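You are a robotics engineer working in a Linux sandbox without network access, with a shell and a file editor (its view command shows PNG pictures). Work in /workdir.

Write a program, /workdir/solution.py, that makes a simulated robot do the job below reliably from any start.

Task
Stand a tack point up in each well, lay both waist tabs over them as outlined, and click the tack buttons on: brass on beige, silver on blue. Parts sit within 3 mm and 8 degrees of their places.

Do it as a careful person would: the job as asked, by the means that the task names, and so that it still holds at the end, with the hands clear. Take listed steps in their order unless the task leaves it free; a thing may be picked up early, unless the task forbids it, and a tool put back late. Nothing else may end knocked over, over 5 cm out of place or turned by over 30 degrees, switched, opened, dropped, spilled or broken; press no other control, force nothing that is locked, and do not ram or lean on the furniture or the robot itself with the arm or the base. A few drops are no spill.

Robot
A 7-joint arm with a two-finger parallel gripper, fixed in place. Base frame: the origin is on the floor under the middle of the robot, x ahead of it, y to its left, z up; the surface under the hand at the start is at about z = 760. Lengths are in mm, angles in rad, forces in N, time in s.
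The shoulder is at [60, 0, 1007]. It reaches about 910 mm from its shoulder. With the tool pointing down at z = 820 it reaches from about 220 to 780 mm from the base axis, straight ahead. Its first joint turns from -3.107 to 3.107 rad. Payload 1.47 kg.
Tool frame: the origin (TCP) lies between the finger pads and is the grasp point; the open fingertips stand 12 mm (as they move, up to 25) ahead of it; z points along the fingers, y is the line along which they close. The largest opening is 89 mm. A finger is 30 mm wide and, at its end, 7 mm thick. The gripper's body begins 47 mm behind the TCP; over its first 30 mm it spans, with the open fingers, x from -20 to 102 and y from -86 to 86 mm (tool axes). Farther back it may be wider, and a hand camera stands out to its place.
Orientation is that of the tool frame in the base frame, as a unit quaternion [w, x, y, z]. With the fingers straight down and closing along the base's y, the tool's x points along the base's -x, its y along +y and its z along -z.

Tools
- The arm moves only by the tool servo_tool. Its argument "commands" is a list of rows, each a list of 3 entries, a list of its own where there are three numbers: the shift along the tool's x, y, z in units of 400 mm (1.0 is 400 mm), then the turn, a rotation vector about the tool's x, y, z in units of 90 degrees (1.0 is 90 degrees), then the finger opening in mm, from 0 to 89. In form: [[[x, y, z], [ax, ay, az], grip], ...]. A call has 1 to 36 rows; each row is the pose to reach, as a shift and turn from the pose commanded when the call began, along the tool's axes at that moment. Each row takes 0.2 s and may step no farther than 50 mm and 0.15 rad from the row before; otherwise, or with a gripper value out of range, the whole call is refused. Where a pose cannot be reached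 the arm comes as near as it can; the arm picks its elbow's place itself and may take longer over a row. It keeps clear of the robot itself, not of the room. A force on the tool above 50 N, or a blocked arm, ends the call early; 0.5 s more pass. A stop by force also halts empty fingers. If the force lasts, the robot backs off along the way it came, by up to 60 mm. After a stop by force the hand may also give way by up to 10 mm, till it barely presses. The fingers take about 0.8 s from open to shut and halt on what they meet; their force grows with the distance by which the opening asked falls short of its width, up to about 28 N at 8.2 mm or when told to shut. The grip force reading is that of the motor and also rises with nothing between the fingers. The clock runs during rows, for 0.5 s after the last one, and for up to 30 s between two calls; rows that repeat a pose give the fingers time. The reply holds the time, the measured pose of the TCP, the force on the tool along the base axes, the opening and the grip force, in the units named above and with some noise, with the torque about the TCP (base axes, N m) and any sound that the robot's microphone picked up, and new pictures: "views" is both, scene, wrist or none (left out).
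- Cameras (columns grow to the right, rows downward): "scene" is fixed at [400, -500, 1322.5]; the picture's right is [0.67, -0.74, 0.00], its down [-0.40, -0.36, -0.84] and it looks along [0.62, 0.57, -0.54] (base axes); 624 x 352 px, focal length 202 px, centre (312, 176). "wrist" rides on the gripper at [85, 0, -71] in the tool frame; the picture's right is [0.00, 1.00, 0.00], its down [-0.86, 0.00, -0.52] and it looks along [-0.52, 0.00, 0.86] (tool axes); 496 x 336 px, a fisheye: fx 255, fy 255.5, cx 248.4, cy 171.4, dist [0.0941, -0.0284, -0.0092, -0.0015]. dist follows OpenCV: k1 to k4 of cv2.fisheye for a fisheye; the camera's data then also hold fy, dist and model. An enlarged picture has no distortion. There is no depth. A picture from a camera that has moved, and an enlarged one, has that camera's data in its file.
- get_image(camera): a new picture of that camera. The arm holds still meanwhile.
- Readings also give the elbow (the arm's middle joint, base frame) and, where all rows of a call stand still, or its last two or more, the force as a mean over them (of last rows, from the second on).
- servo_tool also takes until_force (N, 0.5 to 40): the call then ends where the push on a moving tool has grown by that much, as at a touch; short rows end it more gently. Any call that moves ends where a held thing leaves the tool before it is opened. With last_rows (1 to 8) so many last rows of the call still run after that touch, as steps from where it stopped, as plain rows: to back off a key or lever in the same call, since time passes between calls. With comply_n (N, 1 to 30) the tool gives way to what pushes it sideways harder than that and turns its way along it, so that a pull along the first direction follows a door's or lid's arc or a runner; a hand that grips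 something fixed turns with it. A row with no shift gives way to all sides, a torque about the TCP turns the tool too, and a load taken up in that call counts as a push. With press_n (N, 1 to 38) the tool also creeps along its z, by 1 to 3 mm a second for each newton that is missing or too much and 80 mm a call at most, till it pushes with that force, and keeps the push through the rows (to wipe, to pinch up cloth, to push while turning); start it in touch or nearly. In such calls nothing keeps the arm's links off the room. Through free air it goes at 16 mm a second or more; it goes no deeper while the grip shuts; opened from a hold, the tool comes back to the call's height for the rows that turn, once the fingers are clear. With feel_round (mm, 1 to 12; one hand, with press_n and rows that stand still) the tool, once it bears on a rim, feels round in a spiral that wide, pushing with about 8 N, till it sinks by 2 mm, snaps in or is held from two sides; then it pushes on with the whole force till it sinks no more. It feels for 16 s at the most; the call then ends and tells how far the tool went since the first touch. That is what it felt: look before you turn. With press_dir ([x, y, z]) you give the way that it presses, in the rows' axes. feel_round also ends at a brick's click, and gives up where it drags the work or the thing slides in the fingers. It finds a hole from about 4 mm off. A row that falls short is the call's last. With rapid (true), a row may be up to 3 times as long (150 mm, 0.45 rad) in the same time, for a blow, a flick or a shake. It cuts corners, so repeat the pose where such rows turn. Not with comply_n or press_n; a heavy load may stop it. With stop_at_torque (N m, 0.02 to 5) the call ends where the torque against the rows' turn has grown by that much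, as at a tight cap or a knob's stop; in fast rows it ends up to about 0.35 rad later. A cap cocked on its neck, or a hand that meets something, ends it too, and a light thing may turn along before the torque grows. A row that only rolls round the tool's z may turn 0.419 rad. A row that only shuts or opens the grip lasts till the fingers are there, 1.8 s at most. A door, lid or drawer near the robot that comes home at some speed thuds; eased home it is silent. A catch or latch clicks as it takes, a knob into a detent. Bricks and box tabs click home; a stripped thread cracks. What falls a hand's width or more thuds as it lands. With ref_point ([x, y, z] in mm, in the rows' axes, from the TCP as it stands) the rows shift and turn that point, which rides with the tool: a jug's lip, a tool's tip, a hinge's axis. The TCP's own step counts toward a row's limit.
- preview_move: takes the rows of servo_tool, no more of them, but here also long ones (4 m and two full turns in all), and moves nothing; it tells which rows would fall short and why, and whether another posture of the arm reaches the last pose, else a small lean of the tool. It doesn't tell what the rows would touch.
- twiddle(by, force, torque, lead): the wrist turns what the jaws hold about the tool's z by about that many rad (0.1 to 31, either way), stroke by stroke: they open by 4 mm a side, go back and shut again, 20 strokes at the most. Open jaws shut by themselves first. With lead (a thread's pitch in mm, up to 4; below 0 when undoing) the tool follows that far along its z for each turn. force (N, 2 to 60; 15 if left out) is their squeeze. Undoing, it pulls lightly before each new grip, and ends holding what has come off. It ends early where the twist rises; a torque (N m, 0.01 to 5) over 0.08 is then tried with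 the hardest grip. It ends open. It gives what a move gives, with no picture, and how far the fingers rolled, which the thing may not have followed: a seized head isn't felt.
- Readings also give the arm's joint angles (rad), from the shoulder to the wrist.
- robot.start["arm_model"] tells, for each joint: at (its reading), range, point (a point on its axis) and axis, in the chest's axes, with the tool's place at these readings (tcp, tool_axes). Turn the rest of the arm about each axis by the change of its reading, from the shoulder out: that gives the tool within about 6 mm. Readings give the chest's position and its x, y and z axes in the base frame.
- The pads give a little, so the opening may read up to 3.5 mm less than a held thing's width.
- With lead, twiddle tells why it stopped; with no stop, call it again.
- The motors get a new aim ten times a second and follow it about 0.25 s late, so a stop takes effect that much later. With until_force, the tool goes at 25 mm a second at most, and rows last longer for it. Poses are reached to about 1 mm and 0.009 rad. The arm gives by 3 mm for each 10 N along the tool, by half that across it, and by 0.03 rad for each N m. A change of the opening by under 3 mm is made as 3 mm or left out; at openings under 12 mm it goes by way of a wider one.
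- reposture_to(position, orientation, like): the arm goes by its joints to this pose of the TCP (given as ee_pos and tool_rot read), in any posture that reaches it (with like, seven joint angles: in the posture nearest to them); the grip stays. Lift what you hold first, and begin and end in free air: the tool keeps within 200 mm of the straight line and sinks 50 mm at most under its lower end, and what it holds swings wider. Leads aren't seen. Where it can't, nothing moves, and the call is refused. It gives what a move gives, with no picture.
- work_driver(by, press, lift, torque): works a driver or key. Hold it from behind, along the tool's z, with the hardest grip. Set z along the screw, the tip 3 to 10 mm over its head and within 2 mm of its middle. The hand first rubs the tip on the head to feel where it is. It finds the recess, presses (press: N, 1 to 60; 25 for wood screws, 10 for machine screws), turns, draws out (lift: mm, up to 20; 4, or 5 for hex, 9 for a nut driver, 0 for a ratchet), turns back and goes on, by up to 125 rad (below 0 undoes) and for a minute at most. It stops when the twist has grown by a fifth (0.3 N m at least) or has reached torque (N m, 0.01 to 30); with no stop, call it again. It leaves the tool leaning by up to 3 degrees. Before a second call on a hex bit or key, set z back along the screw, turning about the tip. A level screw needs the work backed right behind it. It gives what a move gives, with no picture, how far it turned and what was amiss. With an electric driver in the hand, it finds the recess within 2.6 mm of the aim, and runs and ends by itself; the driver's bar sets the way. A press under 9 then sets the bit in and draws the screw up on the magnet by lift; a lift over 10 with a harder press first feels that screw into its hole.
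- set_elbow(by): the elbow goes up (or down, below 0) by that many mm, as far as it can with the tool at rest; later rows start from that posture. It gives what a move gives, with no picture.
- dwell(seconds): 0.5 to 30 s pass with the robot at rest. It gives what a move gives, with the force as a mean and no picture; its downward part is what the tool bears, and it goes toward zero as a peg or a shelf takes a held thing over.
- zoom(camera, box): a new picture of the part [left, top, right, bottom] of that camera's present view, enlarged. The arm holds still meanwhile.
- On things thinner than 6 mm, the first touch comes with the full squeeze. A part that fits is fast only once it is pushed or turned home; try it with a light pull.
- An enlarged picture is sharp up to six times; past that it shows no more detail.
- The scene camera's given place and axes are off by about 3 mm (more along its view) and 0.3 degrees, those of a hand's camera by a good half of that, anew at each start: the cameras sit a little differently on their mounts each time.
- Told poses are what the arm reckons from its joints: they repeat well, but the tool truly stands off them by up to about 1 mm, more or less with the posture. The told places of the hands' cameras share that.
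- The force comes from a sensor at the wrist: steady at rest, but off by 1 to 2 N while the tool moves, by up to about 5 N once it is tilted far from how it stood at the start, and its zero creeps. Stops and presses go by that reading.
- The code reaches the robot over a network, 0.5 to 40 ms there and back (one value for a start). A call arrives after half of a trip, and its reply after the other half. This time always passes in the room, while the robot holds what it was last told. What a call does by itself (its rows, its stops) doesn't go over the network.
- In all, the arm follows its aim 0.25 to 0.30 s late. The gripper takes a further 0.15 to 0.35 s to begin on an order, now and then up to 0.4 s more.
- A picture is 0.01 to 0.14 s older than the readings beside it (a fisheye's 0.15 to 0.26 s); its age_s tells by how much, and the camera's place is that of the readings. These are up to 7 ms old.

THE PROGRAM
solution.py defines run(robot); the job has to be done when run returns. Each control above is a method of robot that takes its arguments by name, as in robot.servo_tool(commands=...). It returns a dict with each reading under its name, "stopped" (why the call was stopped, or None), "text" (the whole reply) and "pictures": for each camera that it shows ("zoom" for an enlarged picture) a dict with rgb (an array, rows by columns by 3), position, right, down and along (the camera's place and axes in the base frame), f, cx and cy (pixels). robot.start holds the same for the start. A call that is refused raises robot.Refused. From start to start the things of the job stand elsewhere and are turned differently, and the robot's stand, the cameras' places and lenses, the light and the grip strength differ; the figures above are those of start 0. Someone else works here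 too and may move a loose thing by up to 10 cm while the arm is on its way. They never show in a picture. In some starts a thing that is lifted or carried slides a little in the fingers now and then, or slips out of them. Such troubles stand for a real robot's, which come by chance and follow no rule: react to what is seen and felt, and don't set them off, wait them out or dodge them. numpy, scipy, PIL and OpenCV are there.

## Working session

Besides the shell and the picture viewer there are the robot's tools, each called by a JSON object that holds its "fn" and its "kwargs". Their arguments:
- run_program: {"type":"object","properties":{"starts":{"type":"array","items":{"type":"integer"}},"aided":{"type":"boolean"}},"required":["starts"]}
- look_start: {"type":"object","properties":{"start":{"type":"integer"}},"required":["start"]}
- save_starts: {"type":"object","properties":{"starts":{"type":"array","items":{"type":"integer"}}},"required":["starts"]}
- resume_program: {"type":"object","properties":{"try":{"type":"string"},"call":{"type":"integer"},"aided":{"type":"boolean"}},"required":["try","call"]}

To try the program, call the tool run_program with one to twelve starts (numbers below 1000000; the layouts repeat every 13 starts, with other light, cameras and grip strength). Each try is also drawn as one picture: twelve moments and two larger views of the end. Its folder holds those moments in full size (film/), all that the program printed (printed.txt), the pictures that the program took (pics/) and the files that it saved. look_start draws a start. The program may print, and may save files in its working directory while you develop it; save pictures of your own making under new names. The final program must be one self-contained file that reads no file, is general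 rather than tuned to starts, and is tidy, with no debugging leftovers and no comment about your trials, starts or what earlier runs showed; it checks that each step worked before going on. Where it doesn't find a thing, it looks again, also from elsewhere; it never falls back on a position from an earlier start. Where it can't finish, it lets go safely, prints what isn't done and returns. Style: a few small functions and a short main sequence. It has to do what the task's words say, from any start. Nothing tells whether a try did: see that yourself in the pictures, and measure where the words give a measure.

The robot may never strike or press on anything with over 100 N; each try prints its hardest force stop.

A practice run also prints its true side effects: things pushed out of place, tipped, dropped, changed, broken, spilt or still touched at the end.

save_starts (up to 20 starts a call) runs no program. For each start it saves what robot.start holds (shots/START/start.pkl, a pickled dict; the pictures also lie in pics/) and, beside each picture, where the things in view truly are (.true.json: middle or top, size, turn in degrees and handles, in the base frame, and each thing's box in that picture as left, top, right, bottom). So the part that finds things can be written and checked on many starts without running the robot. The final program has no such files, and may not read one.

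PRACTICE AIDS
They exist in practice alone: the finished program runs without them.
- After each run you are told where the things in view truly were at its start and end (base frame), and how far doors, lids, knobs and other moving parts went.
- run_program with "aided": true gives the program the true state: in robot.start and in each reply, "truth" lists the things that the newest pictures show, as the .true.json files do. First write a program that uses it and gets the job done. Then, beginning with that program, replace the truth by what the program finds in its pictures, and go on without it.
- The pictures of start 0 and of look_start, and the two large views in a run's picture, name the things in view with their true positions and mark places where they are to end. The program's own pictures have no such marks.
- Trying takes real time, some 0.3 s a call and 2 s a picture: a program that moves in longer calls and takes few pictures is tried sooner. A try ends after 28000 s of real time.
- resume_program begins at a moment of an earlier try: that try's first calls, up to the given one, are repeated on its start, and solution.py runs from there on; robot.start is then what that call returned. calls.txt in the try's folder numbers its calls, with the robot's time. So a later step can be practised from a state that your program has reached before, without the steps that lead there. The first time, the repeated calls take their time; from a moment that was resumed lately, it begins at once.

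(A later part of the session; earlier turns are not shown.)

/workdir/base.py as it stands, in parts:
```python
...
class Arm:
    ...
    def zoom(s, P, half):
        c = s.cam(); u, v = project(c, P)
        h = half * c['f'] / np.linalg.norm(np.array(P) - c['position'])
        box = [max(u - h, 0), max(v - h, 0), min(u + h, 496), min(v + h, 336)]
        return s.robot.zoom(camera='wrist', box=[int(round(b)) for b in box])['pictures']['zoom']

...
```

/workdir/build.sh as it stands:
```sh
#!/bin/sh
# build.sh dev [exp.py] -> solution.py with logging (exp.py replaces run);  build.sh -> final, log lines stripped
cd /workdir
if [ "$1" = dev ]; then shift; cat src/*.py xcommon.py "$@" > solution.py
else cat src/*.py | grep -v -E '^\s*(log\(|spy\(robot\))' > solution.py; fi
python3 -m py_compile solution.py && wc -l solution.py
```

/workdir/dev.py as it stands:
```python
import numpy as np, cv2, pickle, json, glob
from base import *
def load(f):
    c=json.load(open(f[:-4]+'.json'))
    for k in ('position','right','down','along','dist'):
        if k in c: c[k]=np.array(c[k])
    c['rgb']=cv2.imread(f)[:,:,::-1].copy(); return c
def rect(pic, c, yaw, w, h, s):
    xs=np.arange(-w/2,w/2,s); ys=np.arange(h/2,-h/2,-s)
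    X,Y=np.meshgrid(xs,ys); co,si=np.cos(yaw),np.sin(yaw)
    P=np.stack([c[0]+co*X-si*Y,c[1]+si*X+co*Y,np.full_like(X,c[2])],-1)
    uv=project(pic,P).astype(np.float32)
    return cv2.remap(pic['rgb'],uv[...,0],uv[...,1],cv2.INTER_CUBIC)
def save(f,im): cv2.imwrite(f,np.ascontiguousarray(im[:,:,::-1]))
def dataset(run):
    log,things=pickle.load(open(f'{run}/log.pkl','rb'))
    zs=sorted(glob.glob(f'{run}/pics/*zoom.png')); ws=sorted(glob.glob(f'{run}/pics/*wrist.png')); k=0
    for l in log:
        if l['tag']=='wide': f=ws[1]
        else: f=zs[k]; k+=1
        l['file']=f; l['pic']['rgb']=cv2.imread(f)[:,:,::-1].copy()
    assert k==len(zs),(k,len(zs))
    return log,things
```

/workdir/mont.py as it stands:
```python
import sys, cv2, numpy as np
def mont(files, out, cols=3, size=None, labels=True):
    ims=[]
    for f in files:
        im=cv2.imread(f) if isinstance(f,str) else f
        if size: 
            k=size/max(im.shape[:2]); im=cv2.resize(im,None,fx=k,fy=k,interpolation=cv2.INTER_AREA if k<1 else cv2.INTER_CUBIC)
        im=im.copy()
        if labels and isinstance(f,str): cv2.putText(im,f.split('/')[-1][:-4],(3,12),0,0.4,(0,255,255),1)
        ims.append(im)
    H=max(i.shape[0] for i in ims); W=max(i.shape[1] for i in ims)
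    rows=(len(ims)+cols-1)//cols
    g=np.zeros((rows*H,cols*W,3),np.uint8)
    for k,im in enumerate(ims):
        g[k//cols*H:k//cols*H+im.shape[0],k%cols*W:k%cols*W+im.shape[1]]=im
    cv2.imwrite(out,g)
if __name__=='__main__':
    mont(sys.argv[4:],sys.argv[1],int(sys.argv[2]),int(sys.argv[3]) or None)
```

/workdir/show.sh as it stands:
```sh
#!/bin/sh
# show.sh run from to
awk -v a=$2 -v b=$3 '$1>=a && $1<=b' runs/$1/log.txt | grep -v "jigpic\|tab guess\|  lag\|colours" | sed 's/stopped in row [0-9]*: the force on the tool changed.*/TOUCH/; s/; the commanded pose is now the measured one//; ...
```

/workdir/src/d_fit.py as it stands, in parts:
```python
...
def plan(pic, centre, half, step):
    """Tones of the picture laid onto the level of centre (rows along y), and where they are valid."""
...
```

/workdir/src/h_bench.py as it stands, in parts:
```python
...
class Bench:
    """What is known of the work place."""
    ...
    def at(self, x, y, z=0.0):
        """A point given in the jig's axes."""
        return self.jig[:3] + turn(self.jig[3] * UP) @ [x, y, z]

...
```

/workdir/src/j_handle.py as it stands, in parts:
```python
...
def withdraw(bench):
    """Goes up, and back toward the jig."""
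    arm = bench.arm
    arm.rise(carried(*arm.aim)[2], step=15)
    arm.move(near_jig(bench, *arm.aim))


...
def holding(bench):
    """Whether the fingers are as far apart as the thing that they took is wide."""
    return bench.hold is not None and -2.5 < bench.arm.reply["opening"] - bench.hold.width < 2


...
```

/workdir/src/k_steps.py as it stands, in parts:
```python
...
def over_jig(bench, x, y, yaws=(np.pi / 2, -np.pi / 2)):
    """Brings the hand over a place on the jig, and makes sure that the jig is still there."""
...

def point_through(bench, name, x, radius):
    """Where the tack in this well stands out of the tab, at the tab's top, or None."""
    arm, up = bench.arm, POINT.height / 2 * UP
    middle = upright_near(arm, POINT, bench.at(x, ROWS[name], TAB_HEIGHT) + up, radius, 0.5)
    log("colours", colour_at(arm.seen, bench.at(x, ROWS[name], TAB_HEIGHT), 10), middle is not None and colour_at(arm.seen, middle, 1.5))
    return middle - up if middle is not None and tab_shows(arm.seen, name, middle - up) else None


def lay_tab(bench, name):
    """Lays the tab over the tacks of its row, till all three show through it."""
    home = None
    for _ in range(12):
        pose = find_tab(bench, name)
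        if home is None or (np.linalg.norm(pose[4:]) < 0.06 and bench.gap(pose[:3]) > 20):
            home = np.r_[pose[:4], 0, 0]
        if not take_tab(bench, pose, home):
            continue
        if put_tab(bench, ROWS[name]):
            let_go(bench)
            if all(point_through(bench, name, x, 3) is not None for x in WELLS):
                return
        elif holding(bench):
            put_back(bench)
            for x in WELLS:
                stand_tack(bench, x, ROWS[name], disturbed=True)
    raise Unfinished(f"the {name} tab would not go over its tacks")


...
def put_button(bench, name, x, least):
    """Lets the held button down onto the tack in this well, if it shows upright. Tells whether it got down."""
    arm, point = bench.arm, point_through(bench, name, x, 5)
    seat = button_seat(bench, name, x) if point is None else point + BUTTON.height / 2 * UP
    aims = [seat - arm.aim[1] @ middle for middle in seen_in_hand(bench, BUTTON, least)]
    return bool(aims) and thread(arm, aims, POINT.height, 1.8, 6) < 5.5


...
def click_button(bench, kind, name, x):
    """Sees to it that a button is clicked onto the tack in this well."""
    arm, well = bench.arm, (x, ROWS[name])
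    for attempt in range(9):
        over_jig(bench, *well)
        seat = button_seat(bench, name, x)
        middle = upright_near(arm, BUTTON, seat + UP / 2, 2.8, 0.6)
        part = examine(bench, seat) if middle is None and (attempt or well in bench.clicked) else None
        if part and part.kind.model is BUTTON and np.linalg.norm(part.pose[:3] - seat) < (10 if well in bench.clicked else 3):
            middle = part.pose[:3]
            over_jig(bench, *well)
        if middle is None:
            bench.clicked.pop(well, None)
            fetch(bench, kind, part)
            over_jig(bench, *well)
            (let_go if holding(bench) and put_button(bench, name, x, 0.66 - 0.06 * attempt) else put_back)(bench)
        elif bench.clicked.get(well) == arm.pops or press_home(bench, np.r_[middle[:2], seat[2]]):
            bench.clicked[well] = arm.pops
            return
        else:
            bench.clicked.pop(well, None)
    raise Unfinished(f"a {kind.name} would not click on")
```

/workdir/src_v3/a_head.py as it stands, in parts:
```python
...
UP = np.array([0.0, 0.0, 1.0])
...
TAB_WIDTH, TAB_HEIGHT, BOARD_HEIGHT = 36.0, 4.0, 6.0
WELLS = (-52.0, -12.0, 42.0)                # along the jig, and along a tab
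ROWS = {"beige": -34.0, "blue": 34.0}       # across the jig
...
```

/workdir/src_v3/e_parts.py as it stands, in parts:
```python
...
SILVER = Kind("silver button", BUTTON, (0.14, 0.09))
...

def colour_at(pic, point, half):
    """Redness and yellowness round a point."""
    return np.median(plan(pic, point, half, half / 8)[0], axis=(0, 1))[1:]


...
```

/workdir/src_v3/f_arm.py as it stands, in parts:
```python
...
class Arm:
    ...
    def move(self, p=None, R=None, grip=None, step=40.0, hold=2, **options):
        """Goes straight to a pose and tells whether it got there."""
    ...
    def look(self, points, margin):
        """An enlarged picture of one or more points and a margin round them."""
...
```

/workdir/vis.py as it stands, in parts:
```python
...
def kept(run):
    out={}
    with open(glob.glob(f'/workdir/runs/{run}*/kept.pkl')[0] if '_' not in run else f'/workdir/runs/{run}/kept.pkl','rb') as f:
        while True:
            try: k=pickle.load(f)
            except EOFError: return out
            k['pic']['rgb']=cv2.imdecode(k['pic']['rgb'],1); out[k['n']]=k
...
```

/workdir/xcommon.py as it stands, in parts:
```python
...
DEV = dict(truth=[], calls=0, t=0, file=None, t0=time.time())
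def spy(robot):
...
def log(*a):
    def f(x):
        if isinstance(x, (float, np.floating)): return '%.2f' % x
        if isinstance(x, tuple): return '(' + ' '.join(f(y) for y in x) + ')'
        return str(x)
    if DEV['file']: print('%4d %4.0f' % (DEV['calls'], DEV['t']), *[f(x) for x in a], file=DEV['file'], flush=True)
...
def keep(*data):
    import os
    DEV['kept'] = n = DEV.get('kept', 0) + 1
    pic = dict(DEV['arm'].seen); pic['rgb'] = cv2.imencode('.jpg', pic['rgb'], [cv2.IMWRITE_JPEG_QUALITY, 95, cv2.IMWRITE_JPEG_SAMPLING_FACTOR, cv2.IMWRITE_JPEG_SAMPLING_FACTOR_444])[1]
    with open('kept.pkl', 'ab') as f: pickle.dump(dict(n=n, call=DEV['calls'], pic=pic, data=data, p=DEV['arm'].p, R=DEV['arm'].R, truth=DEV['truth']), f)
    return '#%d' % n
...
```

```bash
cd /workdir && python3 - <<'EOF'
p='src/e_parts.py'; s=open(p).read()
s=s.replace('''def colour_at(pic, point, half):
    """Redness and yellowness round a point."""
    return np.median(plan(pic, point, half, half / 8)[0], axis=(0, 1))[1:]
''','''def tone_at(pic, point, half):
    return np.median(plan(pic, point, half, half / 8)[0], axis=(0, 1))


def colour_at(pic, point, half):
    """Redness and yellowness round a point."""
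    return tone_at(pic, point, half)[1:]
''')
open(p,'w').write(s)
p='src/k_steps.py'; s=open(p).read()
s=s.replace('''def point_through(bench, name, x, radius):''','''def tab_lies(bench, name):
    """Whether a tab covers the outline of this row: its inside differs from the jig's top beside it."""
    y = ROWS[name]
    pairs = [(bench.at(x, y + 9 * side, TAB_HEIGHT), bench.at(x, y + 27 * side))
             for x, side in product((-68, -36, -28, 4, 12, 20, 28, 58), (-1, 1))]
    pic = bench.arm.look([beside for _, beside in pairs], 10)
    contrast = np.median([tone_at(pic, inside, 2) - tone_at(pic, beside, 2) for inside, beside in pairs], axis=0)
    log("covered", np.linalg.norm(contrast), keep())
    return np.linalg.norm(contrast) > 0.36


def point_through(bench, name, x, radius):''')
s=s.replace('''            if all(point_through(bench, name, x, 3) is not None for x in WELLS):''','''            if tab_lies(bench, name) and all(point_through(bench, name, x, 3) is not None for x in WELLS):''')
s=s.replace('''            (let_go if holding(bench) and put_button(bench, name, x, 0.66 - 0.06 * attempt) else put_back)(bench)
''','''            covered = any(y == ROWS[name] for _, y in bench.clicked) or tab_lies(bench, name)
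            (let_go if covered and holding(bench) and put_button(bench, name, x, 0.66 - 0.06 * attempt) else put_back)(bench)
            if not covered:
                lay_tab(bench, name)
''')
open(p,'w').write(s)
EOF
sed -i "s/^STOP = .*/STOP = None/" expS.py; cat exp15.py expS.py > exp16.py; ./build.sh dev exp16.py
```

```text
1381 solution.py
```

{"fn": "resume_program", "kwargs": {"try": "024_start56", "call": 564, "aided": true}}

```text
start 56: the program ran to its end; ended at 3963 s after 1821 calls; force stops 0; side effects: tab button2 on the floor; picture: runs/029_start56/film.png
truly, at the start (base frame, mm): button jig middle [191.0, 545.0, 766.0], turned -45.0 degrees; beige waist tab middle [84.0, 650.0, 774.0], turned 50.0 degrees; copper tack middle [37.0, 525.0, 767.0], turned 41.0 degrees; copper tack middle [361.0, 409.0, 773.0], turned -105.0 degrees; blue waist tab middle [29.0, 696.0, 774.0], turned 50.0 degrees; copper tack middle [94.0, 478.0, 767.0], turned 48.0 degrees; copper tack middle [110.0, 452.0, 767.0], turned 132.0 degrees; brass tack button middle [428.0, 421.0, 765.0], turned 109.0 degrees; brass tack button middle [272.0, 285.0, 771.0], turned -149.0 degrees; brass tack button middle [478.0, 433.0, 765.0], turned 57.0 degrees; silver tack button middle [291.0, 350.0, 771.0], turned -152.0 degrees; silver tack button middle [200.0, 406.0, 765.0], turned 52.0 degrees; silver tack button middle [281.0, 406.0, 771.0], turned 122.0 degrees; green button board middle [310.0, 366.0, 763.0], turned -48.0 degrees; tab rest middle [54.0, 670.0, 766.0], turned -40.0 degrees; denim patch middle [244.0, 693.0, 763.0], its own corners [[191.0, 678.0, 761.0], [255.0, 650.0, 761.0], [294.0, 708.0, 761.0], [232.0, 736.0, 761.0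]], 100% lying open
truly, at the end (base frame, mm): button jig middle [213.0, 524.0, 766.0], turned -45.0 degrees; beige waist tab middle [189.0, 496.0, 775.0], turned -45.0 degrees; blue waist tab middle [239.0, 547.0, 775.0], turned -45.0 degrees; brass tack button middle [180.0, 507.0, 783.0], turned -142.0 degrees; brass tack button middle [152.0, 536.0, 783.0], turned 163.0 degrees; silver tack button middle [291.0, 350.0, 771.0], turned -152.0 degrees; silver tack button middle [200.0, 406.0, 765.0], turned 52.0 degrees; silver tack button middle [281.0, 406.0, 771.0], turned 122.0 degrees; thimbles drawer middle [544.0, 790.0, 845.0], slid to 0.0 (shut 0.0, open 110.0); sliders drawer middle [607.0, 727.0, 845.0], slid to 0.0 (shut 0.0, open 110.0); twill facing strip middle [350.0, 671.0, 763.0], its own corners [[251.0, 630.0, 761.0], [290.0, 587.0, 761.0], [444.0, 716.0, 766.0], [407.0, 758.0, 761.0]], 100% lying open; notions cabinet middle [618.0, 739.0, 825.0], turned -45.0 degrees; ruler middle [523.0, 651.0, 762.0], turned -42.0 degrees; chalk drawer middle [544.0, 790.0, 783.0], slid to 0.0 (shut 0.0, open 110.0); black bobbin middle [337.0, 766.0, 770.0], turned -45.0 degrees; bobbin dish middle [318.0, 771.0, 769.0], turned -45.0 degrees
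truly, parts that move: sliders drawer slides from 0 (shut) to 110 (open) mm: 0 at the start, 0 to 0 on the way, 0 at the end; spares drawer slides from 0 (shut) to 110 (open) mm: 0 at the start, 0 to 0 on the way, 0 at the end; thimbles drawer slides from 0 (shut) to 110 (open) mm: 0 at the start, 0 to 0 on the way, 0 at the end; pins drawer slides from 0 (shut) to 110 (open) mm: 0 at the start, 0 to 0 on the way, 0 at the end; buttons drawer slides from 0 (shut) to 110 (open) mm: 0 at the start, 0 to 0 on the way, 0 at the end; chalk drawer slides from 0 (shut) to 110 (open) mm: 0 at the start, 0 to 0 on the way, 0 at the end
no loose brass button was found
```

```bash
cd /workdir && ./show.sh 029_start56 0 520 | grep -E "INJ|=====|put back|covered|picked|set down|heard|stopped|tab near|try|grasp" | cut -c1-140 | head -70
```

```text
 0 0 ===== the beige tab
 30 927 tab near 0.97 -3.50 36.22 [172.54 582.62 783.57] [4.27 -12.16 -12.44] T:beige [1.5 0.4 0.4] tilt 18 yaw 6.0
 42 941 put back [81.05 647.32 794.76]
 95 1022 tab near 0.97 -3.50 36.00 [84.53 649.2 775.89] [50.04 0.33 0.33] T:beige [-0.5 1.8 0.1] tilt 0 yaw 50.0
 104 1039 INJECTED tab 0.37 [149.28 590.69 855.13]
 132 1081 tab near 0.98 16.50 36.22 [150.9 592.39 776.29] [19.2 -9.7 -10.2] T:beige [1.1 0.6 -0.3] tilt 15 yaw 20.0
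 144 1095 put back [95.32 663.28 794.64]
 187 1160 tab near 0.98 -3.50 36.00 [86.73 650.34 776.15] [50.58 0.27 0.26] T:beige [-0.7 1.7 -0.1] tilt 0 yaw 51.0
 209 1193 covered 0.93 #32
 212 1193 ===== the blue tab
 234 1234 tab near 0.97 -3.50 36.00 [29.33 694.8 775.57] [50.12 0.51 0.45] T:blue [-0.3 2.2 0.4] tilt 0 yaw 50.0
 243 1252 INJECTED tab 0.53 [139.64 545.62 855. ]
 271 1294 tab near 0.95 -3.50 36.19 [146.71 542.85 786.74] [-0.21 -14.61 -10.79] T:blue [1.3 0.1 0.3] tilt 18 yaw 1.0
 283 1308 put back [27.12 693.98 794.33]
 326 1380 tab near 0.96 -3.50 36.00 [31.97 695.75 776. ] [50.01 0.09 0. ] T:blue [-1. 1.3 -0. ] tilt 0 yaw 50.0
 348 1414 covered 0.62 #56
 371 1450 tab near 0.90 -3.50 35.43 [252.84 541.67 784.72] [315.8 -17.32 16.68] T:blue [1.2 -0.7 -0.7] tilt 24 yaw -44.0
 382 1464 put back [29.84 694.36 794.76]
 408 1508 grasp 0.94 0.00 w 4.00 pitch 0.00 rel 0.00 left 0.00 roll 0.09 [11. 0. 23.1]
 419 1535 picked True 4.00
 487 1625 try tack 0.75 [269.98 283.47]
 497 1642 try tack 0.58 [197.57 542.6 ]
 508 1658 grasp 0.77 0.00 w 4.00 pitch 0.00 rel 0.00 left 0.00 roll 0.64 [11. 0. 23.1]
 519 1680 picked True 4.00
```

```bash
cd /workdir && ./show.sh 029_start56 326 500 | grep -v "lean\|identify" | cut -c1-130 | head -60
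```

```text
 326 1380 tab near 0.96 -3.50 36.00 [31.97 695.75 776. ] [50.01 0.09 0. ] T:blue [-1. 1.3 -0. ] tilt 0 yaw 50.0
 328 1386 lower [0.38 0.26 0.05] 
 329 1388 shut 36.00 [-0.9, -1.7, 1.4]
 334 1396 jig 0.52 0.53 [-3.12 -0.36] 0.06
 335 1396 upright 15 -inf 0.78 [0.31 0.11 0. ] T:copper [1.1 0.3 -0.6] tilt 0 #52
 336 1396 upright 15 -inf 0.91 [0.16 0.94 0. ] T:copper [0.9 1.7 -0.6] tilt 0 #53
 337 1396 upright 15 -inf 0.84 [-0.06 -0.13 0. ] T:copper [0.9 0.1 -0.6] tilt 0 #54
 338 1396 tab in hand 0.74 [3.08 -0.05 18.8 ] [1.74 1.17 19.25] [0.28 -0.16 0.39] T:blue [1.4 -1.1 -0.6] tilt 1 yaw -45.0
 344 1408 lower [-0.37 0.23 1.41] TOUCH
 348 1414 covered 0.62 #56
 349 1414 upright 8 -inf 0.24 [-4.42 -3.78 0. ] T:copper [16.1 -5.7 -0.1] tilt 0 #57
 355 1423 tabs blue (0.67 [254.81 542.42] [-0.48 -0.36]) (0.47 [238.01 550.82] [-0.43 -0.35])
 365 1436 tab 0.87 [255.74 543.02 784.72] [315.75 -17.32 16.68] T:blue [-1.7 -2. -2.7] tilt 24 yaw -44.0
 371 1450 tab near 0.90 -3.50 35.43 [252.84 541.67 784.72] [315.8 -17.32 16.68] T:blue [1.2 -0.7 -0.7] tilt 24 yaw -44.0
 373 1456 lower [-0.5 -0.33 -0.51] 
 374 1458 shut 35.20 [0.3, -0.9, 4.0]
 379 1464 jig 0.58 0.52 [-0.06 -0.01] 0.01
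 380 1464 upright 15 -inf 0.30 [0.03 -1.1 0. ] T:copper [15.1 -7.7 2.4] tilt 0 #59
 381 1464 upright 15 -inf 0.27 [0.23 -0.58 0. ] T:copper [-13. 20.7 2.4] tilt 0 #60
 382 1464 upright 15 -inf 0.27 [-0.02 -0.92 0. ] T:copper [4.9 1.1 -3.6] tilt 115 #61
 382 1464 put back [29.84 694.36 794.76]
 388 1482 lower [0.2 0.8 2.54] TOUCH
 394 1491 jig 0.83 0.68 [2.46 0.32] -0.07
 395 1491 upright 15 -inf 0.47 [0.07 0.13 0. ] T:copper [12.6 -8. 2.4] tilt 0 #63
 408 1508 grasp 0.94 0.00 w 4.00 pitch 0.00 rel 0.00 left 0.00 roll 0.09 [11. 0. 23.1]
 414 1525 near 0.87 [0.35 -1. 0. ] T:copper [-2.1 0.2 -0.9] tilt 0
 416 1530 lower [0.36 0.02 0.3 ] 
 417 1532 shut 4.00 [-0.5, -1.6, 1.7]
 419 1535 picked True 4.00
 422 1538 jig 0.69 0.65 [0.23 -0.13] -0.01
 423 1538 upright 15 2.50 0.91 [1.71 -1.28 0. ] T:copper [0.6 -0.7 -0.8] tilt 0 #65
 423 1538 in hand [10.81 -0.46 23.43] [11.13 1.65 23.43] [10.81 1.65 23.83]
 425 1544 lower [0.13 -0.02 0.22] TOUCH
 431 1552 jig 0.72 0.65 [-0.18 0.2 ] 0.02
 432 1552 upright 15 -inf 0.84 [0.04 -0.24 0. ] T:copper [-1.4 -0.1 -0.6] tilt 0 #67
 435 1554 jig 0.81 0.67 [0.32 0.01] -0.02
 436 1554 upright 15 -inf 0.48 [-0.15 0.21 0. ] T:none #69
 487 1625 survey 316
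 487 1625 try tack 0.75 [269.98 283.47]
 497 1642 try tack 0.58 [197.57 542.6 ]
```

```bash
cd /workdir && ./show.sh 029_start56 520 1300 | grep -E "INJ|=====|put back|covered|picked|set down|heard|stopped|tab near|try|grasp|survey|spot" | cut -c1-125 | head -70
```

```text
 523 1686 INJECTED tack 0.35 [203.51 543.68 855. ]
 526 1689 put back [189.6 537.4 804. ]
 546 1713 grasp 0.60 0.00 w 4.00 pitch 0.00 rel 0.00 left 0.00 roll 0.78 [11. -0. 23.1]
 557 1736 picked True 4.00
 586 1768 grasp 4.56 2.90 w 14.00 pitch -2.36 rel 68.18 left 46.82 roll 1.28 [-5.2 -0. 24.2]
 589 1775 spot [53.54 519.49 760. ] 45.80
 600 1795 picked True 14.00
 609 1818 set down [0.16 0.33 1.51] roll -1.07 14.00 T:copper [0.5 -0.5 0. ] tilt 45
 623 1838 grasp 0.11 0.00 w 4.00 pitch 0.00 rel 0.00 left 0.00 roll 1.93 [11. 0. 23.1]
 634 1862 picked True 4.00
 669 1921 tab near 0.96 -3.50 36.00 [34.91 696.81 776.17] [49.54 0.15 0.01] T:blue [-0.9 1.2 -0.2] tilt 0 yaw 50.0
 691 1954 covered 0.67 #88
 694 1954 ===== brass button 1
 698 1959 try brass button 1.00 [273.85 285.17]
 710 1972 grasp 0.81 0.16 w 18.90 pitch 0.00 rel 0.00 left 0.00 roll -0.63 [-11. 0. 23.15]
 721 1999 picked True 18.80
 725 2002 covered 1.08 #95
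 742 2034 heard: snap
 745 2039 ===== brass button 2
 749 2042 try brass button 0.89 [428.84 421.39]
 761 2058 grasp 0.46 0.16 w 18.90 pitch 0.00 rel 0.00 left 0.00 roll -1.40 [-11. 0. 23.15]
 772 2085 picked True 18.80
 776 2092 INJECTED btn 0.53 [251.51 473.24 854.77]
 779 2095 put back [422.1 432.7 788.6]
 797 2116 try brass button 0.86 [479.23 433.54]
 808 2136 grasp 1.29 0.16 w 18.90 pitch 0.00 rel 0.00 left 0.00 roll -2.50 [-11. 0. 23.15]
 820 2167 picked True 18.80
 824 2175 INJECTED btn 0.69 [227.47 485.3 855.03]
 827 2178 put back [467.3 434.1 791.3]
 845 2199 try brass button 0.71 [293.59 348.02]
 855 2218 try brass button 0.70 [282.55 404.66]
 865 2232 try brass button 0.66 [201.18 405.9 ]
 875 2247 try brass button 0.32 [536.08 648.75]
 924 2332 survey 413
 924 2332 try brass button 0.84 [221.26 480.84]
 935 2353 grasp 2.13 1.72 w 18.90 pitch -2.45 rel 10.00 left 0.00 roll -0.40 [-11.3 -0. 23.12]
 938 2360 spot [60.28 520.06 760. ] 47.85
 949 2378 picked True 19.20
 952 2382 heard: thud, thud, thud, thud
 953 2384 heard: thud
 953 2384 INJECTED btn 0.49 [143.14 508.25 856.35]
 958 2396 set down [0.26 -0.09 -2.74] roll -0.00 0.00 T:none
 972 2414 try brass button 0.81 [275.29 468.55]
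 983 2436 grasp 5.08 4.49 w 18.90 pitch 59.97 rel -12.03 left 107.97 roll 0.59 [-11.51 -0. 21.69]
 986 2443 spot [60.28 520.06 760. ] 47.41
 997 2467 picked True 18.80
1002 2483 set down [0.7 0.67 0.02] roll 1.02 18.80 T:none
1016 2502 grasp 0.31 0.16 w 18.90 pitch 0.00 rel 0.00 left 0.00 roll 2.43 [11. 0. 23.15]
1027 2531 picked True 18.80
1047 2567 heard: snap
1050 2572 ===== brass button 3
1054 2575 try brass button 0.81 [147.62 529.14]
1065 2589 try brass button 0.69 [289.19 348.83]
1075 2603 try brass button 0.68 [278.22 405.65]
1085 2619 try brass button 0.67 [202.08 405.9 ]
1134 2701 survey 449
1134 2701 try brass button 0.74 [159.27 528.61]
1144 2722 try brass button 0.72 [287.67 350.45]
1154 2738 try brass button 0.72 [278.84 407.07]
1164 2752 try brass button 0.68 [201.91 406.43]
1174 2767 try brass button 0.34 [294.18 390.14]
1184 2783 try brass button 0.33 [602.12 595.43]
1194 2801 try brass button 0.33 [640.01 563.08]
1204 2822 try brass button 0.32 [552.83 675.68]
1253 2890 survey 248
1253 2890 try brass button 0.90 [150.91 539.14]
1263 2906 try brass button 0.89 [181.81 510.31]
1273 2921 try brass button 0.71 [293.81 347.94]
1283 2936 try brass button 0.70 [283. 405.25]
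1293 2950 try brass button 0.63 [201.44 405.88]
```

```bash
cd /workdir && python3 - <<'EOF'
from vis import *
K=kept('029_start56'); ims=[]
for n in (51,55,56,57):
    k=K[n]; print(n,k['call'],k['p'].round(1),k['R'][:,0],[(t['name'][:6],t['centre'],t['tilt']) for t in k['truth'] if ('blue waist' in t['name'] or 'copper' in t['name'] or 'jig' in t['name'])])
    im=k['pic']['rgb'][:,:,::-1]; ims.append(cv2.resize(im,(int(400*im.shape[1]/im.shape[0]),400)))
cv2.imwrite('v/a.png',np.hstack(ims[:3]))
EOF
grep -n "" runs/029_start56/calls.txt | awk '$2>=1400 && $2<=1416' | cut -c1-120;  awk '$1>=338 && $1<=349' runs/029_start56/log.txt | cut -c1-200
```

```text
51 334 [189.9 499.4 855.6] [ 0.71 -0.71  0.  ] [('button', [213.0, 524.0, 766.0], 0), ('copper', [266.0, 517.0, 777.0], 0), ('blue w', [192.0, 497.0, 835.0], 1), ('copper', [228.0, 557.0, 777.0], 0), ('copper', [200.0, 584.0, 777.0], 0)]
55 338 [189.9 499.4 855.6] [ 0.71 -0.71  0.  ] [('button', [213.0, 524.0, 766.0], 0), ('copper', [266.0, 517.0, 777.0], 0), ('blue w', [192.0, 497.0, 835.0], 1), ('copper', [228.0, 557.0, 777.0], 0), ('copper', [200.0, 584.0, 777.0], 0)]
56 348 [234.9 548.9 854.8] [ 0.71 -0.71 -0.  ] [('button', [213.0, 524.0, 766.0], 0), ('copper', [180.0, 507.0, 777.0], 0), ('blue w', [254.0, 541.0, 782.0], 24), ('copper', [197.0, 545.0, 780.0], 0), ('copper', [152.0, 535.0, 777.0], 0), ('copper', [215.0, 578.0, 781.0], 0)]
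57 349 [234.9 548.9 854.8] [ 0.71 -0.71 -0.  ] [('button', [213.0, 524.0, 766.0], 0), ('blue w', [254.0, 541.0, 782.0], 24), ('copper', [197.0, 545.0, 780.0], 0), ('copper', [215.0, 578.0, 781.0], 0)]
908:908 1401.9 s servo_tool
909:909 1403.5 s servo_tool
910:910 1408.5 s servo_tool
911:911 1410.7 s servo_tool
912:912 1412.5 s servo_tool
913:913 1413.7 s servo_tool
914:914 1413.7 s zoom
915:915 1413.8 s zoom
916:916 1415.6 s servo_tool
 338 1396 tab guess #55
 338 1396 tab in hand 0.74 [ 3.08 -0.05 18.8 ] [ 1.74  1.17 19.25] [ 0.28 -0.16  0.39] T:blue [ 1.4 -1.1 -0.6] tilt 1 yaw -45.0
 344 1408   lower [-0.37  0.23  1.41] stopped in row 22: the force on the tool changed by as much 
 348 1414 covered 0.62 #56
 349 1414 upright 8 -inf 0.24 [-4.42 -3.78  0.  ] T:copper [16.1 -5.7 -0.1] tilt 0 #57
 349 1414 colours [-0.52 -0.35] False
```

View /workdir/v/a.png

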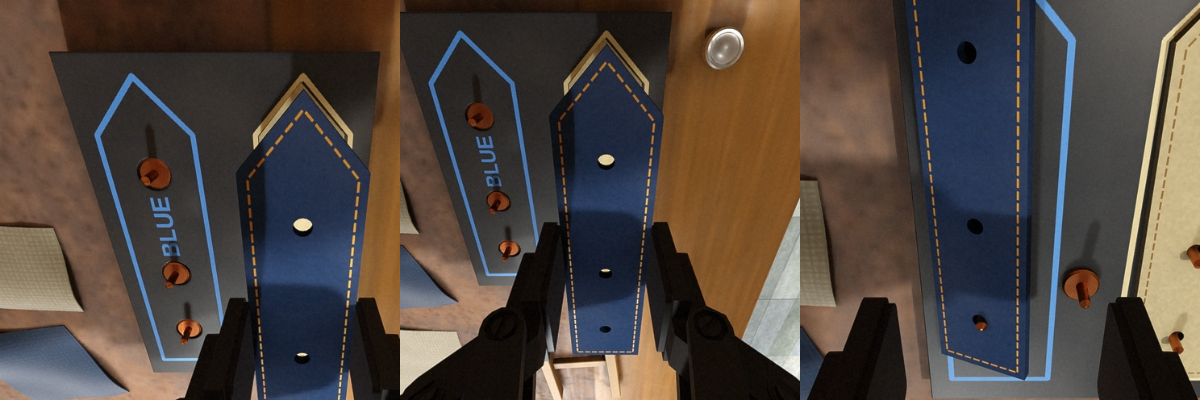

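```bash
cd /workdir && cat > exp17.py <<'EOF'

def run(robot):
    def show(tag):
        r = robot.get_image(camera='wrist'); d = robot.dwell(seconds=0.5)
        print(tag, d['ee_pos'], d['force'], d['opening'], [(t['name'][:6], t['centre'], t['tilt']) for t in r['truth'] if 'blue waist' in t['name'] or 'copper' in t['name']])
        return r
    r = robot.dwell(seconds=0.5); r['pictures'] = show('down')['pictures']
    robot.start = r; spy(robot); arm = Arm(robot); DEV.update(arm=arm)
    arm.move(grip=50, hold=4); show('open')
    for dz in (3, 5, 10, 40):
        arm.move(arm.aim[0] + dz * UP, step=15); show('up')
EOF
./build.sh dev exp17.py
```

```text
1339 solution.py
```

{"fn": "resume_program", "kwargs": {"try": "029_start56", "call": 910, "aided": true}}

```text
start 56: the program ran to its end; ended at 1423 s after 18 calls; force stops 0; side effects: none; picture: runs/030_start56/film.png
truly, at the start (base frame, mm): button jig middle [191.0, 545.0, 766.0], turned -45.0 degrees; beige waist tab middle [84.0, 650.0, 774.0], turned 50.0 degrees; copper tack middle [37.0, 525.0, 767.0], turned 41.0 degrees; copper tack middle [361.0, 409.0, 773.0], turned -105.0 degrees; blue waist tab middle [29.0, 696.0, 774.0], turned 50.0 degrees; copper tack middle [94.0, 478.0, 767.0], turned 48.0 degrees; copper tack middle [110.0, 452.0, 767.0], turned 132.0 degrees; brass tack button middle [428.0, 421.0, 765.0], turned 109.0 degrees; brass tack button middle [272.0, 285.0, 771.0], turned -149.0 degrees; brass tack button middle [478.0, 433.0, 765.0], turned 57.0 degrees; silver tack button middle [291.0, 350.0, 771.0], turned -152.0 degrees; silver tack button middle [200.0, 406.0, 765.0], turned 52.0 degrees; silver tack button middle [281.0, 406.0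, 771.0], turned 122.0 degrees; green button board middle [310.0, 366.0, 763.0], turned -48.0 degrees; tab rest middle [54.0, 670.0, 766.0], turned -40.0 degrees; denim patch middle [244.0, 693.0, 763.0], its own corners [[191.0, 678.0, 761.0], [255.0, 650.0, 761.0], [294.0, 708.0, 761.0], [232.0, 736.0, 761.0]], 100% lying open
truly, at the end (base frame, mm): button jig middle [213.0, 524.0, 766.0], turned -45.0 degrees; beige waist tab middle [190.0, 497.0, 775.0], turned -44.0 degrees; copper tack middle [180.0, 507.0, 777.0], turned 121.0 degrees; copper tack middle [219.0, 470.0, 777.0], turned 169.0 degrees; copper tack middle [266.0, 518.0, 777.0], turned 33.0 degrees; blue waist tab middle [238.0, 547.0, 776.0], turned -48.0 degrees; copper tack middle [228.0, 557.0, 778.0], turned -123.0 degrees; copper tack middle [152.0, 535.0, 777.0], turned 115.0 degrees; copper tack middle [183.0, 572.0, 781.0], turned 78.0 degrees; brass tack button middle [272.0, 285.0, 771.0], turned -149.0 degrees; silver tack button middle [291.0, 350.0, 771.0], turned -152.0 degrees; silver tack button middle [200.0, 406.0, 765.0], turned 52.0 degrees; silver tack button middle [281.0, 406.0, 771.0], turned 122.0 degrees; denim patch middle [244.0, 693.0, 763.0], its own corners [[191.0, 678.0, 761.0], [255.0, 650.0, 761.0], [294.0, 708.0, 761.0], [232.0, 736.0, 761.0]], 100% lying open; twill facing strip middle [350.0, 671.0, 763.0], its own corners [[251.0, 630.0, 761.0], [290.0, 587.0, 761.0], [444.0, 716.0, 766.0], [407.0, 758.0, 761.0]], 100% lying open; green button board middle [310.0, 366.0, 763.0], turned -48.0 degrees
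truly, parts that move: sliders drawer slides from 0 (shut) to 110 (open) mm: 0 at the start, 0 to 0 on the way, 0 at the end; spares drawer slides from 0 (shut) to 110 (open) mm: 0 at the start, 0 to 0 on the way, 0 at the end; thimbles drawer slides from 0 (shut) to 110 (open) mm: 0 at the start, 0 to 0 on the way, 0 at the end
down [235.3, 549.4, 797.7] [-0.5, -2.1, 1.3] 36.0 [('copper', [180.0, 507.0, 777.0], 0), ('copper', [219.0, 470.0, 777.0], 0), ('copper', [266.0, 517.0, 777.0], 0), ('blue w', [238.0, 547.0, 777.0], 0), ('copper', [228.0, 557.0, 777.0], 0), ('copper', [152.0, 535.0, 777.0], 0), ('copper', [200.0, 584.0, 777.0], 0)]
open [235.5, 548.6, 797.7] [-0.7, -1.6, 1.3] 49.5 [('copper', [180.0, 507.0, 777.0], 0), ('copper', [219.0, 470.0, 777.0], 0), ('copper', [266.0, 518.0, 777.0], 0), ('blue w', [238.0, 547.0, 776.0], 5), ('copper', [228.0, 557.0, 778.0], 0), ('copper', [183.0, 572.0, 781.0], 0)]
up [235.4, 548.5, 800.5] [-0.6, -1.8, 1.5] 49.5 [('copper', [180.0, 507.0, 777.0], 0), ('copper', [219.0, 470.0, 777.0], 0), ('copper', [266.0, 518.0, 777.0], 0), ('blue w', [238.0, 547.0, 776.0], 5), ('copper', [228.0, 557.0, 778.0], 0), ('copper', [183.0, 572.0, 781.0], 0)]
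up [234.9, 549.3, 805.7] [-0.8, -1.6, 1.2] 49.5 [('copper', [180.0, 507.0, 777.0], 0), ('copper', [219.0, 470.0, 777.0], 0), ('copper', [266.0, 518.0, 777.0], 0), ('blue w', [238.0, 547.0, 776.0], 5), ('copper', [228.0, 557.0, 778.0], 0), ('copper', [183.0, 572.0, 781.0], 0)]
up [235.0, 549.0, 815.1] [-0.5, -1.7, 1.2] 49.5 [('copper', [180.0, 507.0, 777.0], 0), ('copper', [219.0, 470.0, 777.0], 0), ('copper', [266.0, 518.0, 777.0], 0), ('blue w', [238.0, 547.0, 776.0], 5), ('copper', [228.0, 557.0, 778.0], 0), ('copper', [152.0, 535.0, 777.0], 0), ('copper', [183.0, 572.0, 781.0], 0)]
up [235.0, 549.1, 855.8] [-0.9, -1.7, 1.4] 49.5 [('copper', [180.0, 507.0, 777.0], 0), ('copper', [219.0, 470.0, 777.0], 0), ('copper', [266.0, 518.0, 777.0], 0), ('blue w', [238.0, 547.0, 776.0], 5), ('copper', [228.0, 557.0, 778.0], 0), ('copper', [152.0, 535.0, 777.0], 0), ('copper', [183.0, 572.0, 781.0], 0)]
```

```bash
cd /workdir && cat > exp17.py <<'EOF'

def run(robot):
    def show(tag):
        r = robot.get_image(camera='wrist'); d = robot.dwell(seconds=0.5)
        print(tag, d['ee_pos'], d['force'], d['opening'], d['finger_force'], [(t['centre'], t['tilt'], t['yaw']) for t in r['truth'] if 'blue waist' in t['name'] or 'copper' in t['name'] and t['centre'][0] + t['centre'][1] > 740])
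        return r
    r = robot.dwell(seconds=0.5); r['pictures'] = show('down')['pictures']
    robot.start = r; spy(robot); arm = Arm(robot); DEV.update(arm=arm)
    arm.look(np.array([228, 557, 778.]), 70)
    for g in (31, 34, 37, 40, 50):
        arm.move(grip=g, hold=1); show('open')
EOF
./build.sh dev exp17.py
```

```text
1339 solution.py
```

{"fn": "resume_program", "kwargs": {"try": "029_start56", "call": 910, "aided": true}}

```text
start 56: the program ran to its end; ended at 1423 s after 19 calls; force stops 0; side effects: none; picture: runs/031_start56/film.png
truly, at the start (base frame, mm): button jig middle [191.0, 545.0, 766.0], turned -45.0 degrees; beige waist tab middle [84.0, 650.0, 774.0], turned 50.0 degrees; copper tack middle [37.0, 525.0, 767.0], turned 41.0 degrees; copper tack middle [361.0, 409.0, 773.0], turned -105.0 degrees; blue waist tab middle [29.0, 696.0, 774.0], turned 50.0 degrees; copper tack middle [94.0, 478.0, 767.0], turned 48.0 degrees; copper tack middle [110.0, 452.0, 767.0], turned 132.0 degrees; brass tack button middle [428.0, 421.0, 765.0], turned 109.0 degrees; brass tack button middle [272.0, 285.0, 771.0], turned -149.0 degrees; brass tack button middle [478.0, 433.0, 765.0], turned 57.0 degrees; silver tack button middle [291.0, 350.0, 771.0], turned -152.0 degrees; silver tack button middle [200.0, 406.0, 765.0], turned 52.0 degrees; silver tack button middle [281.0, 406.0, 771.0], turned 122.0 degrees; green button board middle [310.0, 366.0, 763.0], turned -48.0 degrees; tab rest middle [54.0, 670.0, 766.0], turned -40.0 degrees; denim patch middle [244.0, 693.0, 763.0], its own corners [[191.0, 678.0, 761.0], [255.0, 650.0, 761.0], [294.0, 708.0, 761.0], [232.0, 736.0, 761.0]], 100% lying open
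truly, at the end (base frame, mm): button jig middle [213.0, 524.0, 766.0], turned -45.0 degrees; beige waist tab middle [190.0, 497.0, 775.0], turned -44.0 degrees; copper tack middle [180.0, 507.0, 777.0], turned 121.0 degrees; copper tack middle [219.0, 470.0, 777.0], turned 169.0 degrees; copper tack middle [267.0, 517.0, 777.0], turned 31.0 degrees; blue waist tab middle [239.0, 547.0, 783.0], turned -39.0 degrees; copper tack middle [229.0, 556.0, 777.0], turned -119.0 degrees; copper tack middle [152.0, 535.0, 777.0], turned 116.0 degrees; copper tack middle [197.0, 581.0, 780.0], turned 58.0 degrees; silver tack button middle [200.0, 406.0, 765.0], turned 52.0 degrees; silver tack button middle [281.0, 406.0, 771.0], turned 122.0 degrees; denim patch middle [244.0, 693.0, 763.0], its own corners [[191.0, 678.0, 761.0], [255.0, 650.0, 761.0], [294.0, 708.0, 761.0], [232.0, 736.0, 761.0]], 100% lying open; twill facing strip middle [350.0, 671.0, 763.0], its own corners [[251.0, 630.0, 761.0], [290.0, 587.0, 761.0], [444.0, 716.0, 766.0], [407.0, 758.0, 761.0]], 100% lying open; green button board middle [310.0, 366.0, 763.0], turned -48.0 degrees; pencil middle [438.0, 509.0, 764.0], turned -51.0 degrees; tab rest middle [54.0, 671.0, 766.0], turned -40.0 degrees
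down [235.3, 549.4, 797.7] [-0.5, -2.1, 1.3] 36.0 24.8 [([266.0, 517.0, 777.0], 0, 32.0), ([238.0, 547.0, 777.0], 0, -45.0), ([228.0, 557.0, 777.0], 0, -123.0), ([200.0, 584.0, 777.0], 0, 57.0)]
open [235.6, 548.6, 797.7] [-0.8, -1.9, 1.0] 36.0 14.3 [([266.0, 517.0, 778.0], 0, 32.0), ([238.0, 546.0, 777.0], 0, -45.0), ([228.0, 557.0, 777.0], 0, -123.0), ([200.0, 584.0, 777.0], 0, 57.0)]
open [235.6, 548.6, 797.7] [-0.7, -1.9, 1.0] 36.0 5.6 [([266.0, 517.0, 778.0], 0, 32.0), ([238.0, 546.0, 777.0], 0, -45.0), ([228.0, 557.0, 777.0], 0, -123.0), ([200.0, 584.0, 777.0], 0, 57.0)]
open [235.5, 548.6, 797.8] [-0.6, -1.8, 1.4] 37.2 0.0 [([266.0, 517.0, 778.0], 7, 31.0), ([240.0, 547.0, 785.0], 33, -43.0), ([229.0, 556.0, 777.0], 0, -119.0), ([198.0, 582.0, 779.0], 26, 56.0)]
open [235.5, 548.6, 797.8] [-0.6, -1.8, 1.4] 40.5 0.1 [([267.0, 518.0, 777.0], 0, 31.0), ([241.0, 548.0, 784.0], 30, -42.0), ([229.0, 556.0, 777.0], 0, -119.0), ([198.0, 581.0, 779.0], 26, 56.0)]
open [235.5, 548.6, 797.8] [-0.7, -1.8, 1.4] 50.5 0.1 [([267.0, 517.0, 777.0], 0, 31.0), ([239.0, 547.0, 783.0], 7, -39.0), ([229.0, 556.0, 777.0], 0, -119.0), ([197.0, 581.0, 780.0], 7, 58.0)]
```

```bash
cd /workdir && ls runs/031_start56/pics | tail -20 | tr '\n' ' '; python3 - <<'EOF'
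import cv2,glob,numpy as np
z=cv2.imread(sorted(glob.glob('runs/031_start56/pics/*zoom.png'))[-1]); w=sorted(glob.glob('runs/031_start56/pics/*wrist.png'))
ims=[cv2.resize(z,(int(600*z.shape[1]/z.shape[0]),600),interpolation=cv2.INTER_CUBIC)]+[cv2.resize(cv2.imread(w[-3])[0:336,110:390],(500,600),interpolation=cv2.INTER_CUBIC)]
cv2.imwrite('v/a.png',np.hstack(ims))
EOF
```

```text
976_wrist.json 976_wrist.png 978_zoom.json 978_zoom.png 980_wrist.json 980_wrist.png 983_wrist.json 983_wrist.png 986_wrist.json 986_wrist.png 989_wrist.json 989_wrist.png 992_wrist.json 992_wrist.png 
```

View /workdir/v/a.png

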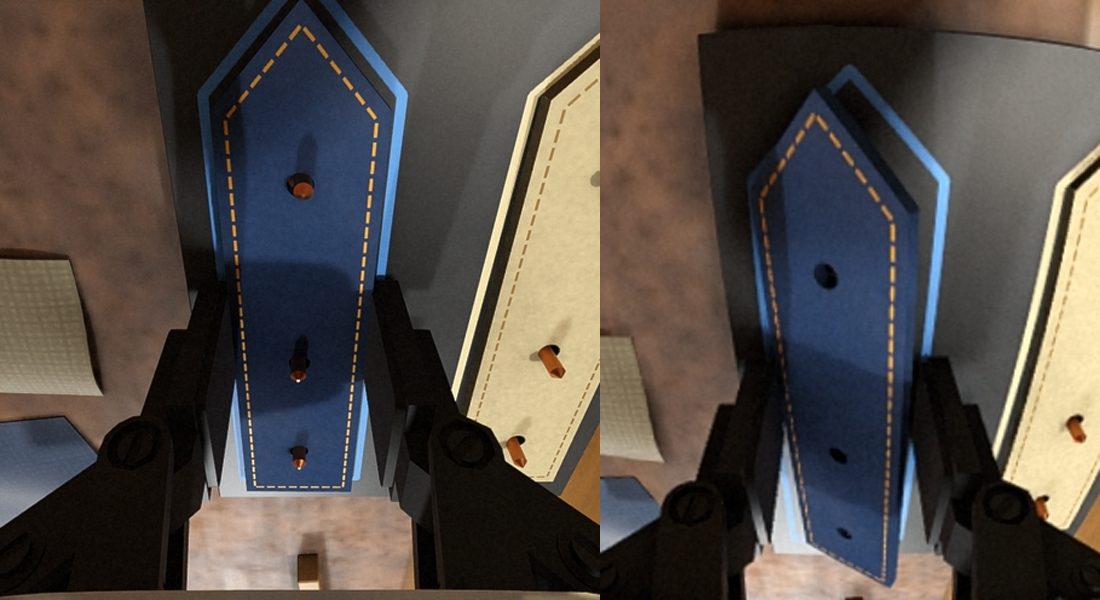

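```bash
cd /workdir && python3 - <<'EOF'
s=open('exp17.py').read()
a=s.index("    arm.look")
open('exp17.py','w').write(s[:a]+'''    arm.move(arm.p + 2.5 * UP, step=1); show('lifted')
    arm.move(grip=50, hold=4); show('open')
''')
EOF
./build.sh dev exp17.py
```

```text
1338 solution.py
```

{"fn": "resume_program", "kwargs": {"try": "029_start56", "call": 910, "aided": true}}

```text
start 56: the program ran to its end; ended at 1418 s after 9 calls; force stops 0; side effects: none; picture: runs/032_start56/film.png
truly, at the start (base frame, mm): button jig middle [191.0, 545.0, 766.0], turned -45.0 degrees; beige waist tab middle [84.0, 650.0, 774.0], turned 50.0 degrees; copper tack middle [37.0, 525.0, 767.0], turned 41.0 degrees; copper tack middle [361.0, 409.0, 773.0], turned -105.0 degrees; blue waist tab middle [29.0, 696.0, 774.0], turned 50.0 degrees; copper tack middle [94.0, 478.0, 767.0], turned 48.0 degrees; copper tack middle [110.0, 452.0, 767.0], turned 132.0 degrees; brass tack button middle [428.0, 421.0, 765.0], turned 109.0 degrees; brass tack button middle [272.0, 285.0, 771.0], turned -149.0 degrees; brass tack button middle [478.0, 433.0, 765.0], turned 57.0 degrees; silver tack button middle [291.0, 350.0, 771.0], turned -152.0 degrees; silver tack button middle [200.0, 406.0, 765.0], turned 52.0 degrees; silver tack button middle [281.0, 406.0, 771.0], turned 122.0 degrees; green button board middle [310.0, 366.0, 763.0], turned -48.0 degrees; tab rest middle [54.0, 670.0, 766.0], turned -40.0 degrees; denim patch middle [244.0, 693.0, 763.0], its own corners [[191.0, 678.0, 761.0], [255.0, 650.0, 761.0], [294.0, 708.0, 761.0], [232.0, 736.0, 761.0]], 100% lying open
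truly, at the end (base frame, mm): button jig middle [213.0, 524.0, 766.0], turned -45.0 degrees; beige waist tab middle [190.0, 497.0, 775.0], turned -44.0 degrees; copper tack middle [180.0, 507.0, 777.0], turned 121.0 degrees; copper tack middle [219.0, 470.0, 777.0], turned 169.0 degrees; copper tack middle [267.0, 518.0, 777.0], turned 32.0 degrees; blue waist tab middle [238.0, 547.0, 777.0], turned -43.0 degrees; copper tack middle [228.0, 556.0, 777.0], turned -123.0 degrees; copper tack middle [200.0, 583.0, 779.0], turned 60.0 degrees; silver tack button middle [200.0, 406.0, 765.0], turned 52.0 degrees; silver tack button middle [281.0, 406.0, 771.0], turned 122.0 degrees; denim patch middle [244.0, 693.0, 763.0], its own corners [[191.0, 678.0, 761.0], [255.0, 650.0, 761.0], [294.0, 708.0, 761.0], [232.0, 736.0, 761.0]], 100% lying open; twill facing strip middle [350.0, 671.0, 763.0], its own corners [[251.0, 630.0, 761.0], [290.0, 587.0, 761.0], [444.0, 716.0, 766.0], [407.0, 758.0, 761.0]], 100% lying open; green button board middle [310.0, 366.0, 763.0], turned -48.0 degrees; pencil middle [438.0, 509.0, 764.0], turned -51.0 degrees; tab rest middle [54.0, 671.0, 766.0], turned -40.0 degrees; empty bobbin middle [302.0, 776.0, 770.0], turned -45.0 degrees
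down [235.3, 549.4, 797.7] [-0.5, -2.1, 1.3] 36.0 24.8 [([266.0, 517.0, 777.0], 0, 32.0), ([238.0, 547.0, 777.0], 0, -45.0), ([228.0, 557.0, 777.0], 0, -123.0), ([200.0, 584.0, 777.0], 0, 57.0)]
lifted [235.4, 548.9, 799.7] [-0.6, -1.6, 1.3] 88.8 0.1 [([267.0, 518.0, 777.0], 0, 32.0), ([238.0, 547.0, 777.0], 2, -43.0), ([228.0, 556.0, 777.0], 0, -123.0), ([200.0, 583.0, 779.0], 15, 60.0)]
open [235.4, 548.9, 799.7] [-0.7, -1.8, 1.0] 49.5 0.1 [([267.0, 518.0, 777.0], 0, 32.0), ([238.0, 547.0, 777.0], 2, -43.0), ([228.0, 556.0, 777.0], 0, -123.0), ([200.0, 583.0, 779.0], 15, 60.0)]
```

```bash
cd /workdir && tail -3 runs/032_start56/calls.txt; cat > exp17.py <<'EOF'

def run(robot):
    r = robot.dwell(seconds=0.5); r['pictures'] = robot.get_image(camera='wrist')['pictures']
    robot.start = r; spy(robot); arm = Arm(robot); DEV.update(arm=arm); arm.grip = 50; bench = Bench(arm)
    arm.mount, bench.jig = np.array([0.7831, -37.4829, -104.0166, 0.0029, 0.0003, 0.0041]), np.array([212.8994, 524.6091, 773.1435, 5.4927, 0.0, 0.0])
    withdraw(bench)
    print(tab_lies(bench, 'blue'), [point_through(bench, 'blue', x, 3) for x in WELLS])
    for x in WELLS:
        over_jig(bench, x, 34); print(point_through(bench, 'blue', x, 3))
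    click_button(bench, SILVER, 'blue', -52)
    print([(t['name'][:6], t['centre'], t['tilt'], t['yaw']) for t in robot.get_image(camera='wrist')['truth'] if 'blue waist' in t['name'] or 'tack' in t['name'] and t['centre'][0] + t['centre'][1] > 740])
EOF
./build.sh dev exp17.py
```

```text
917 1416.7 s servo_tool
918 1416.7 s get_image
919 1417.8 s dwell
1339 solution.py
```

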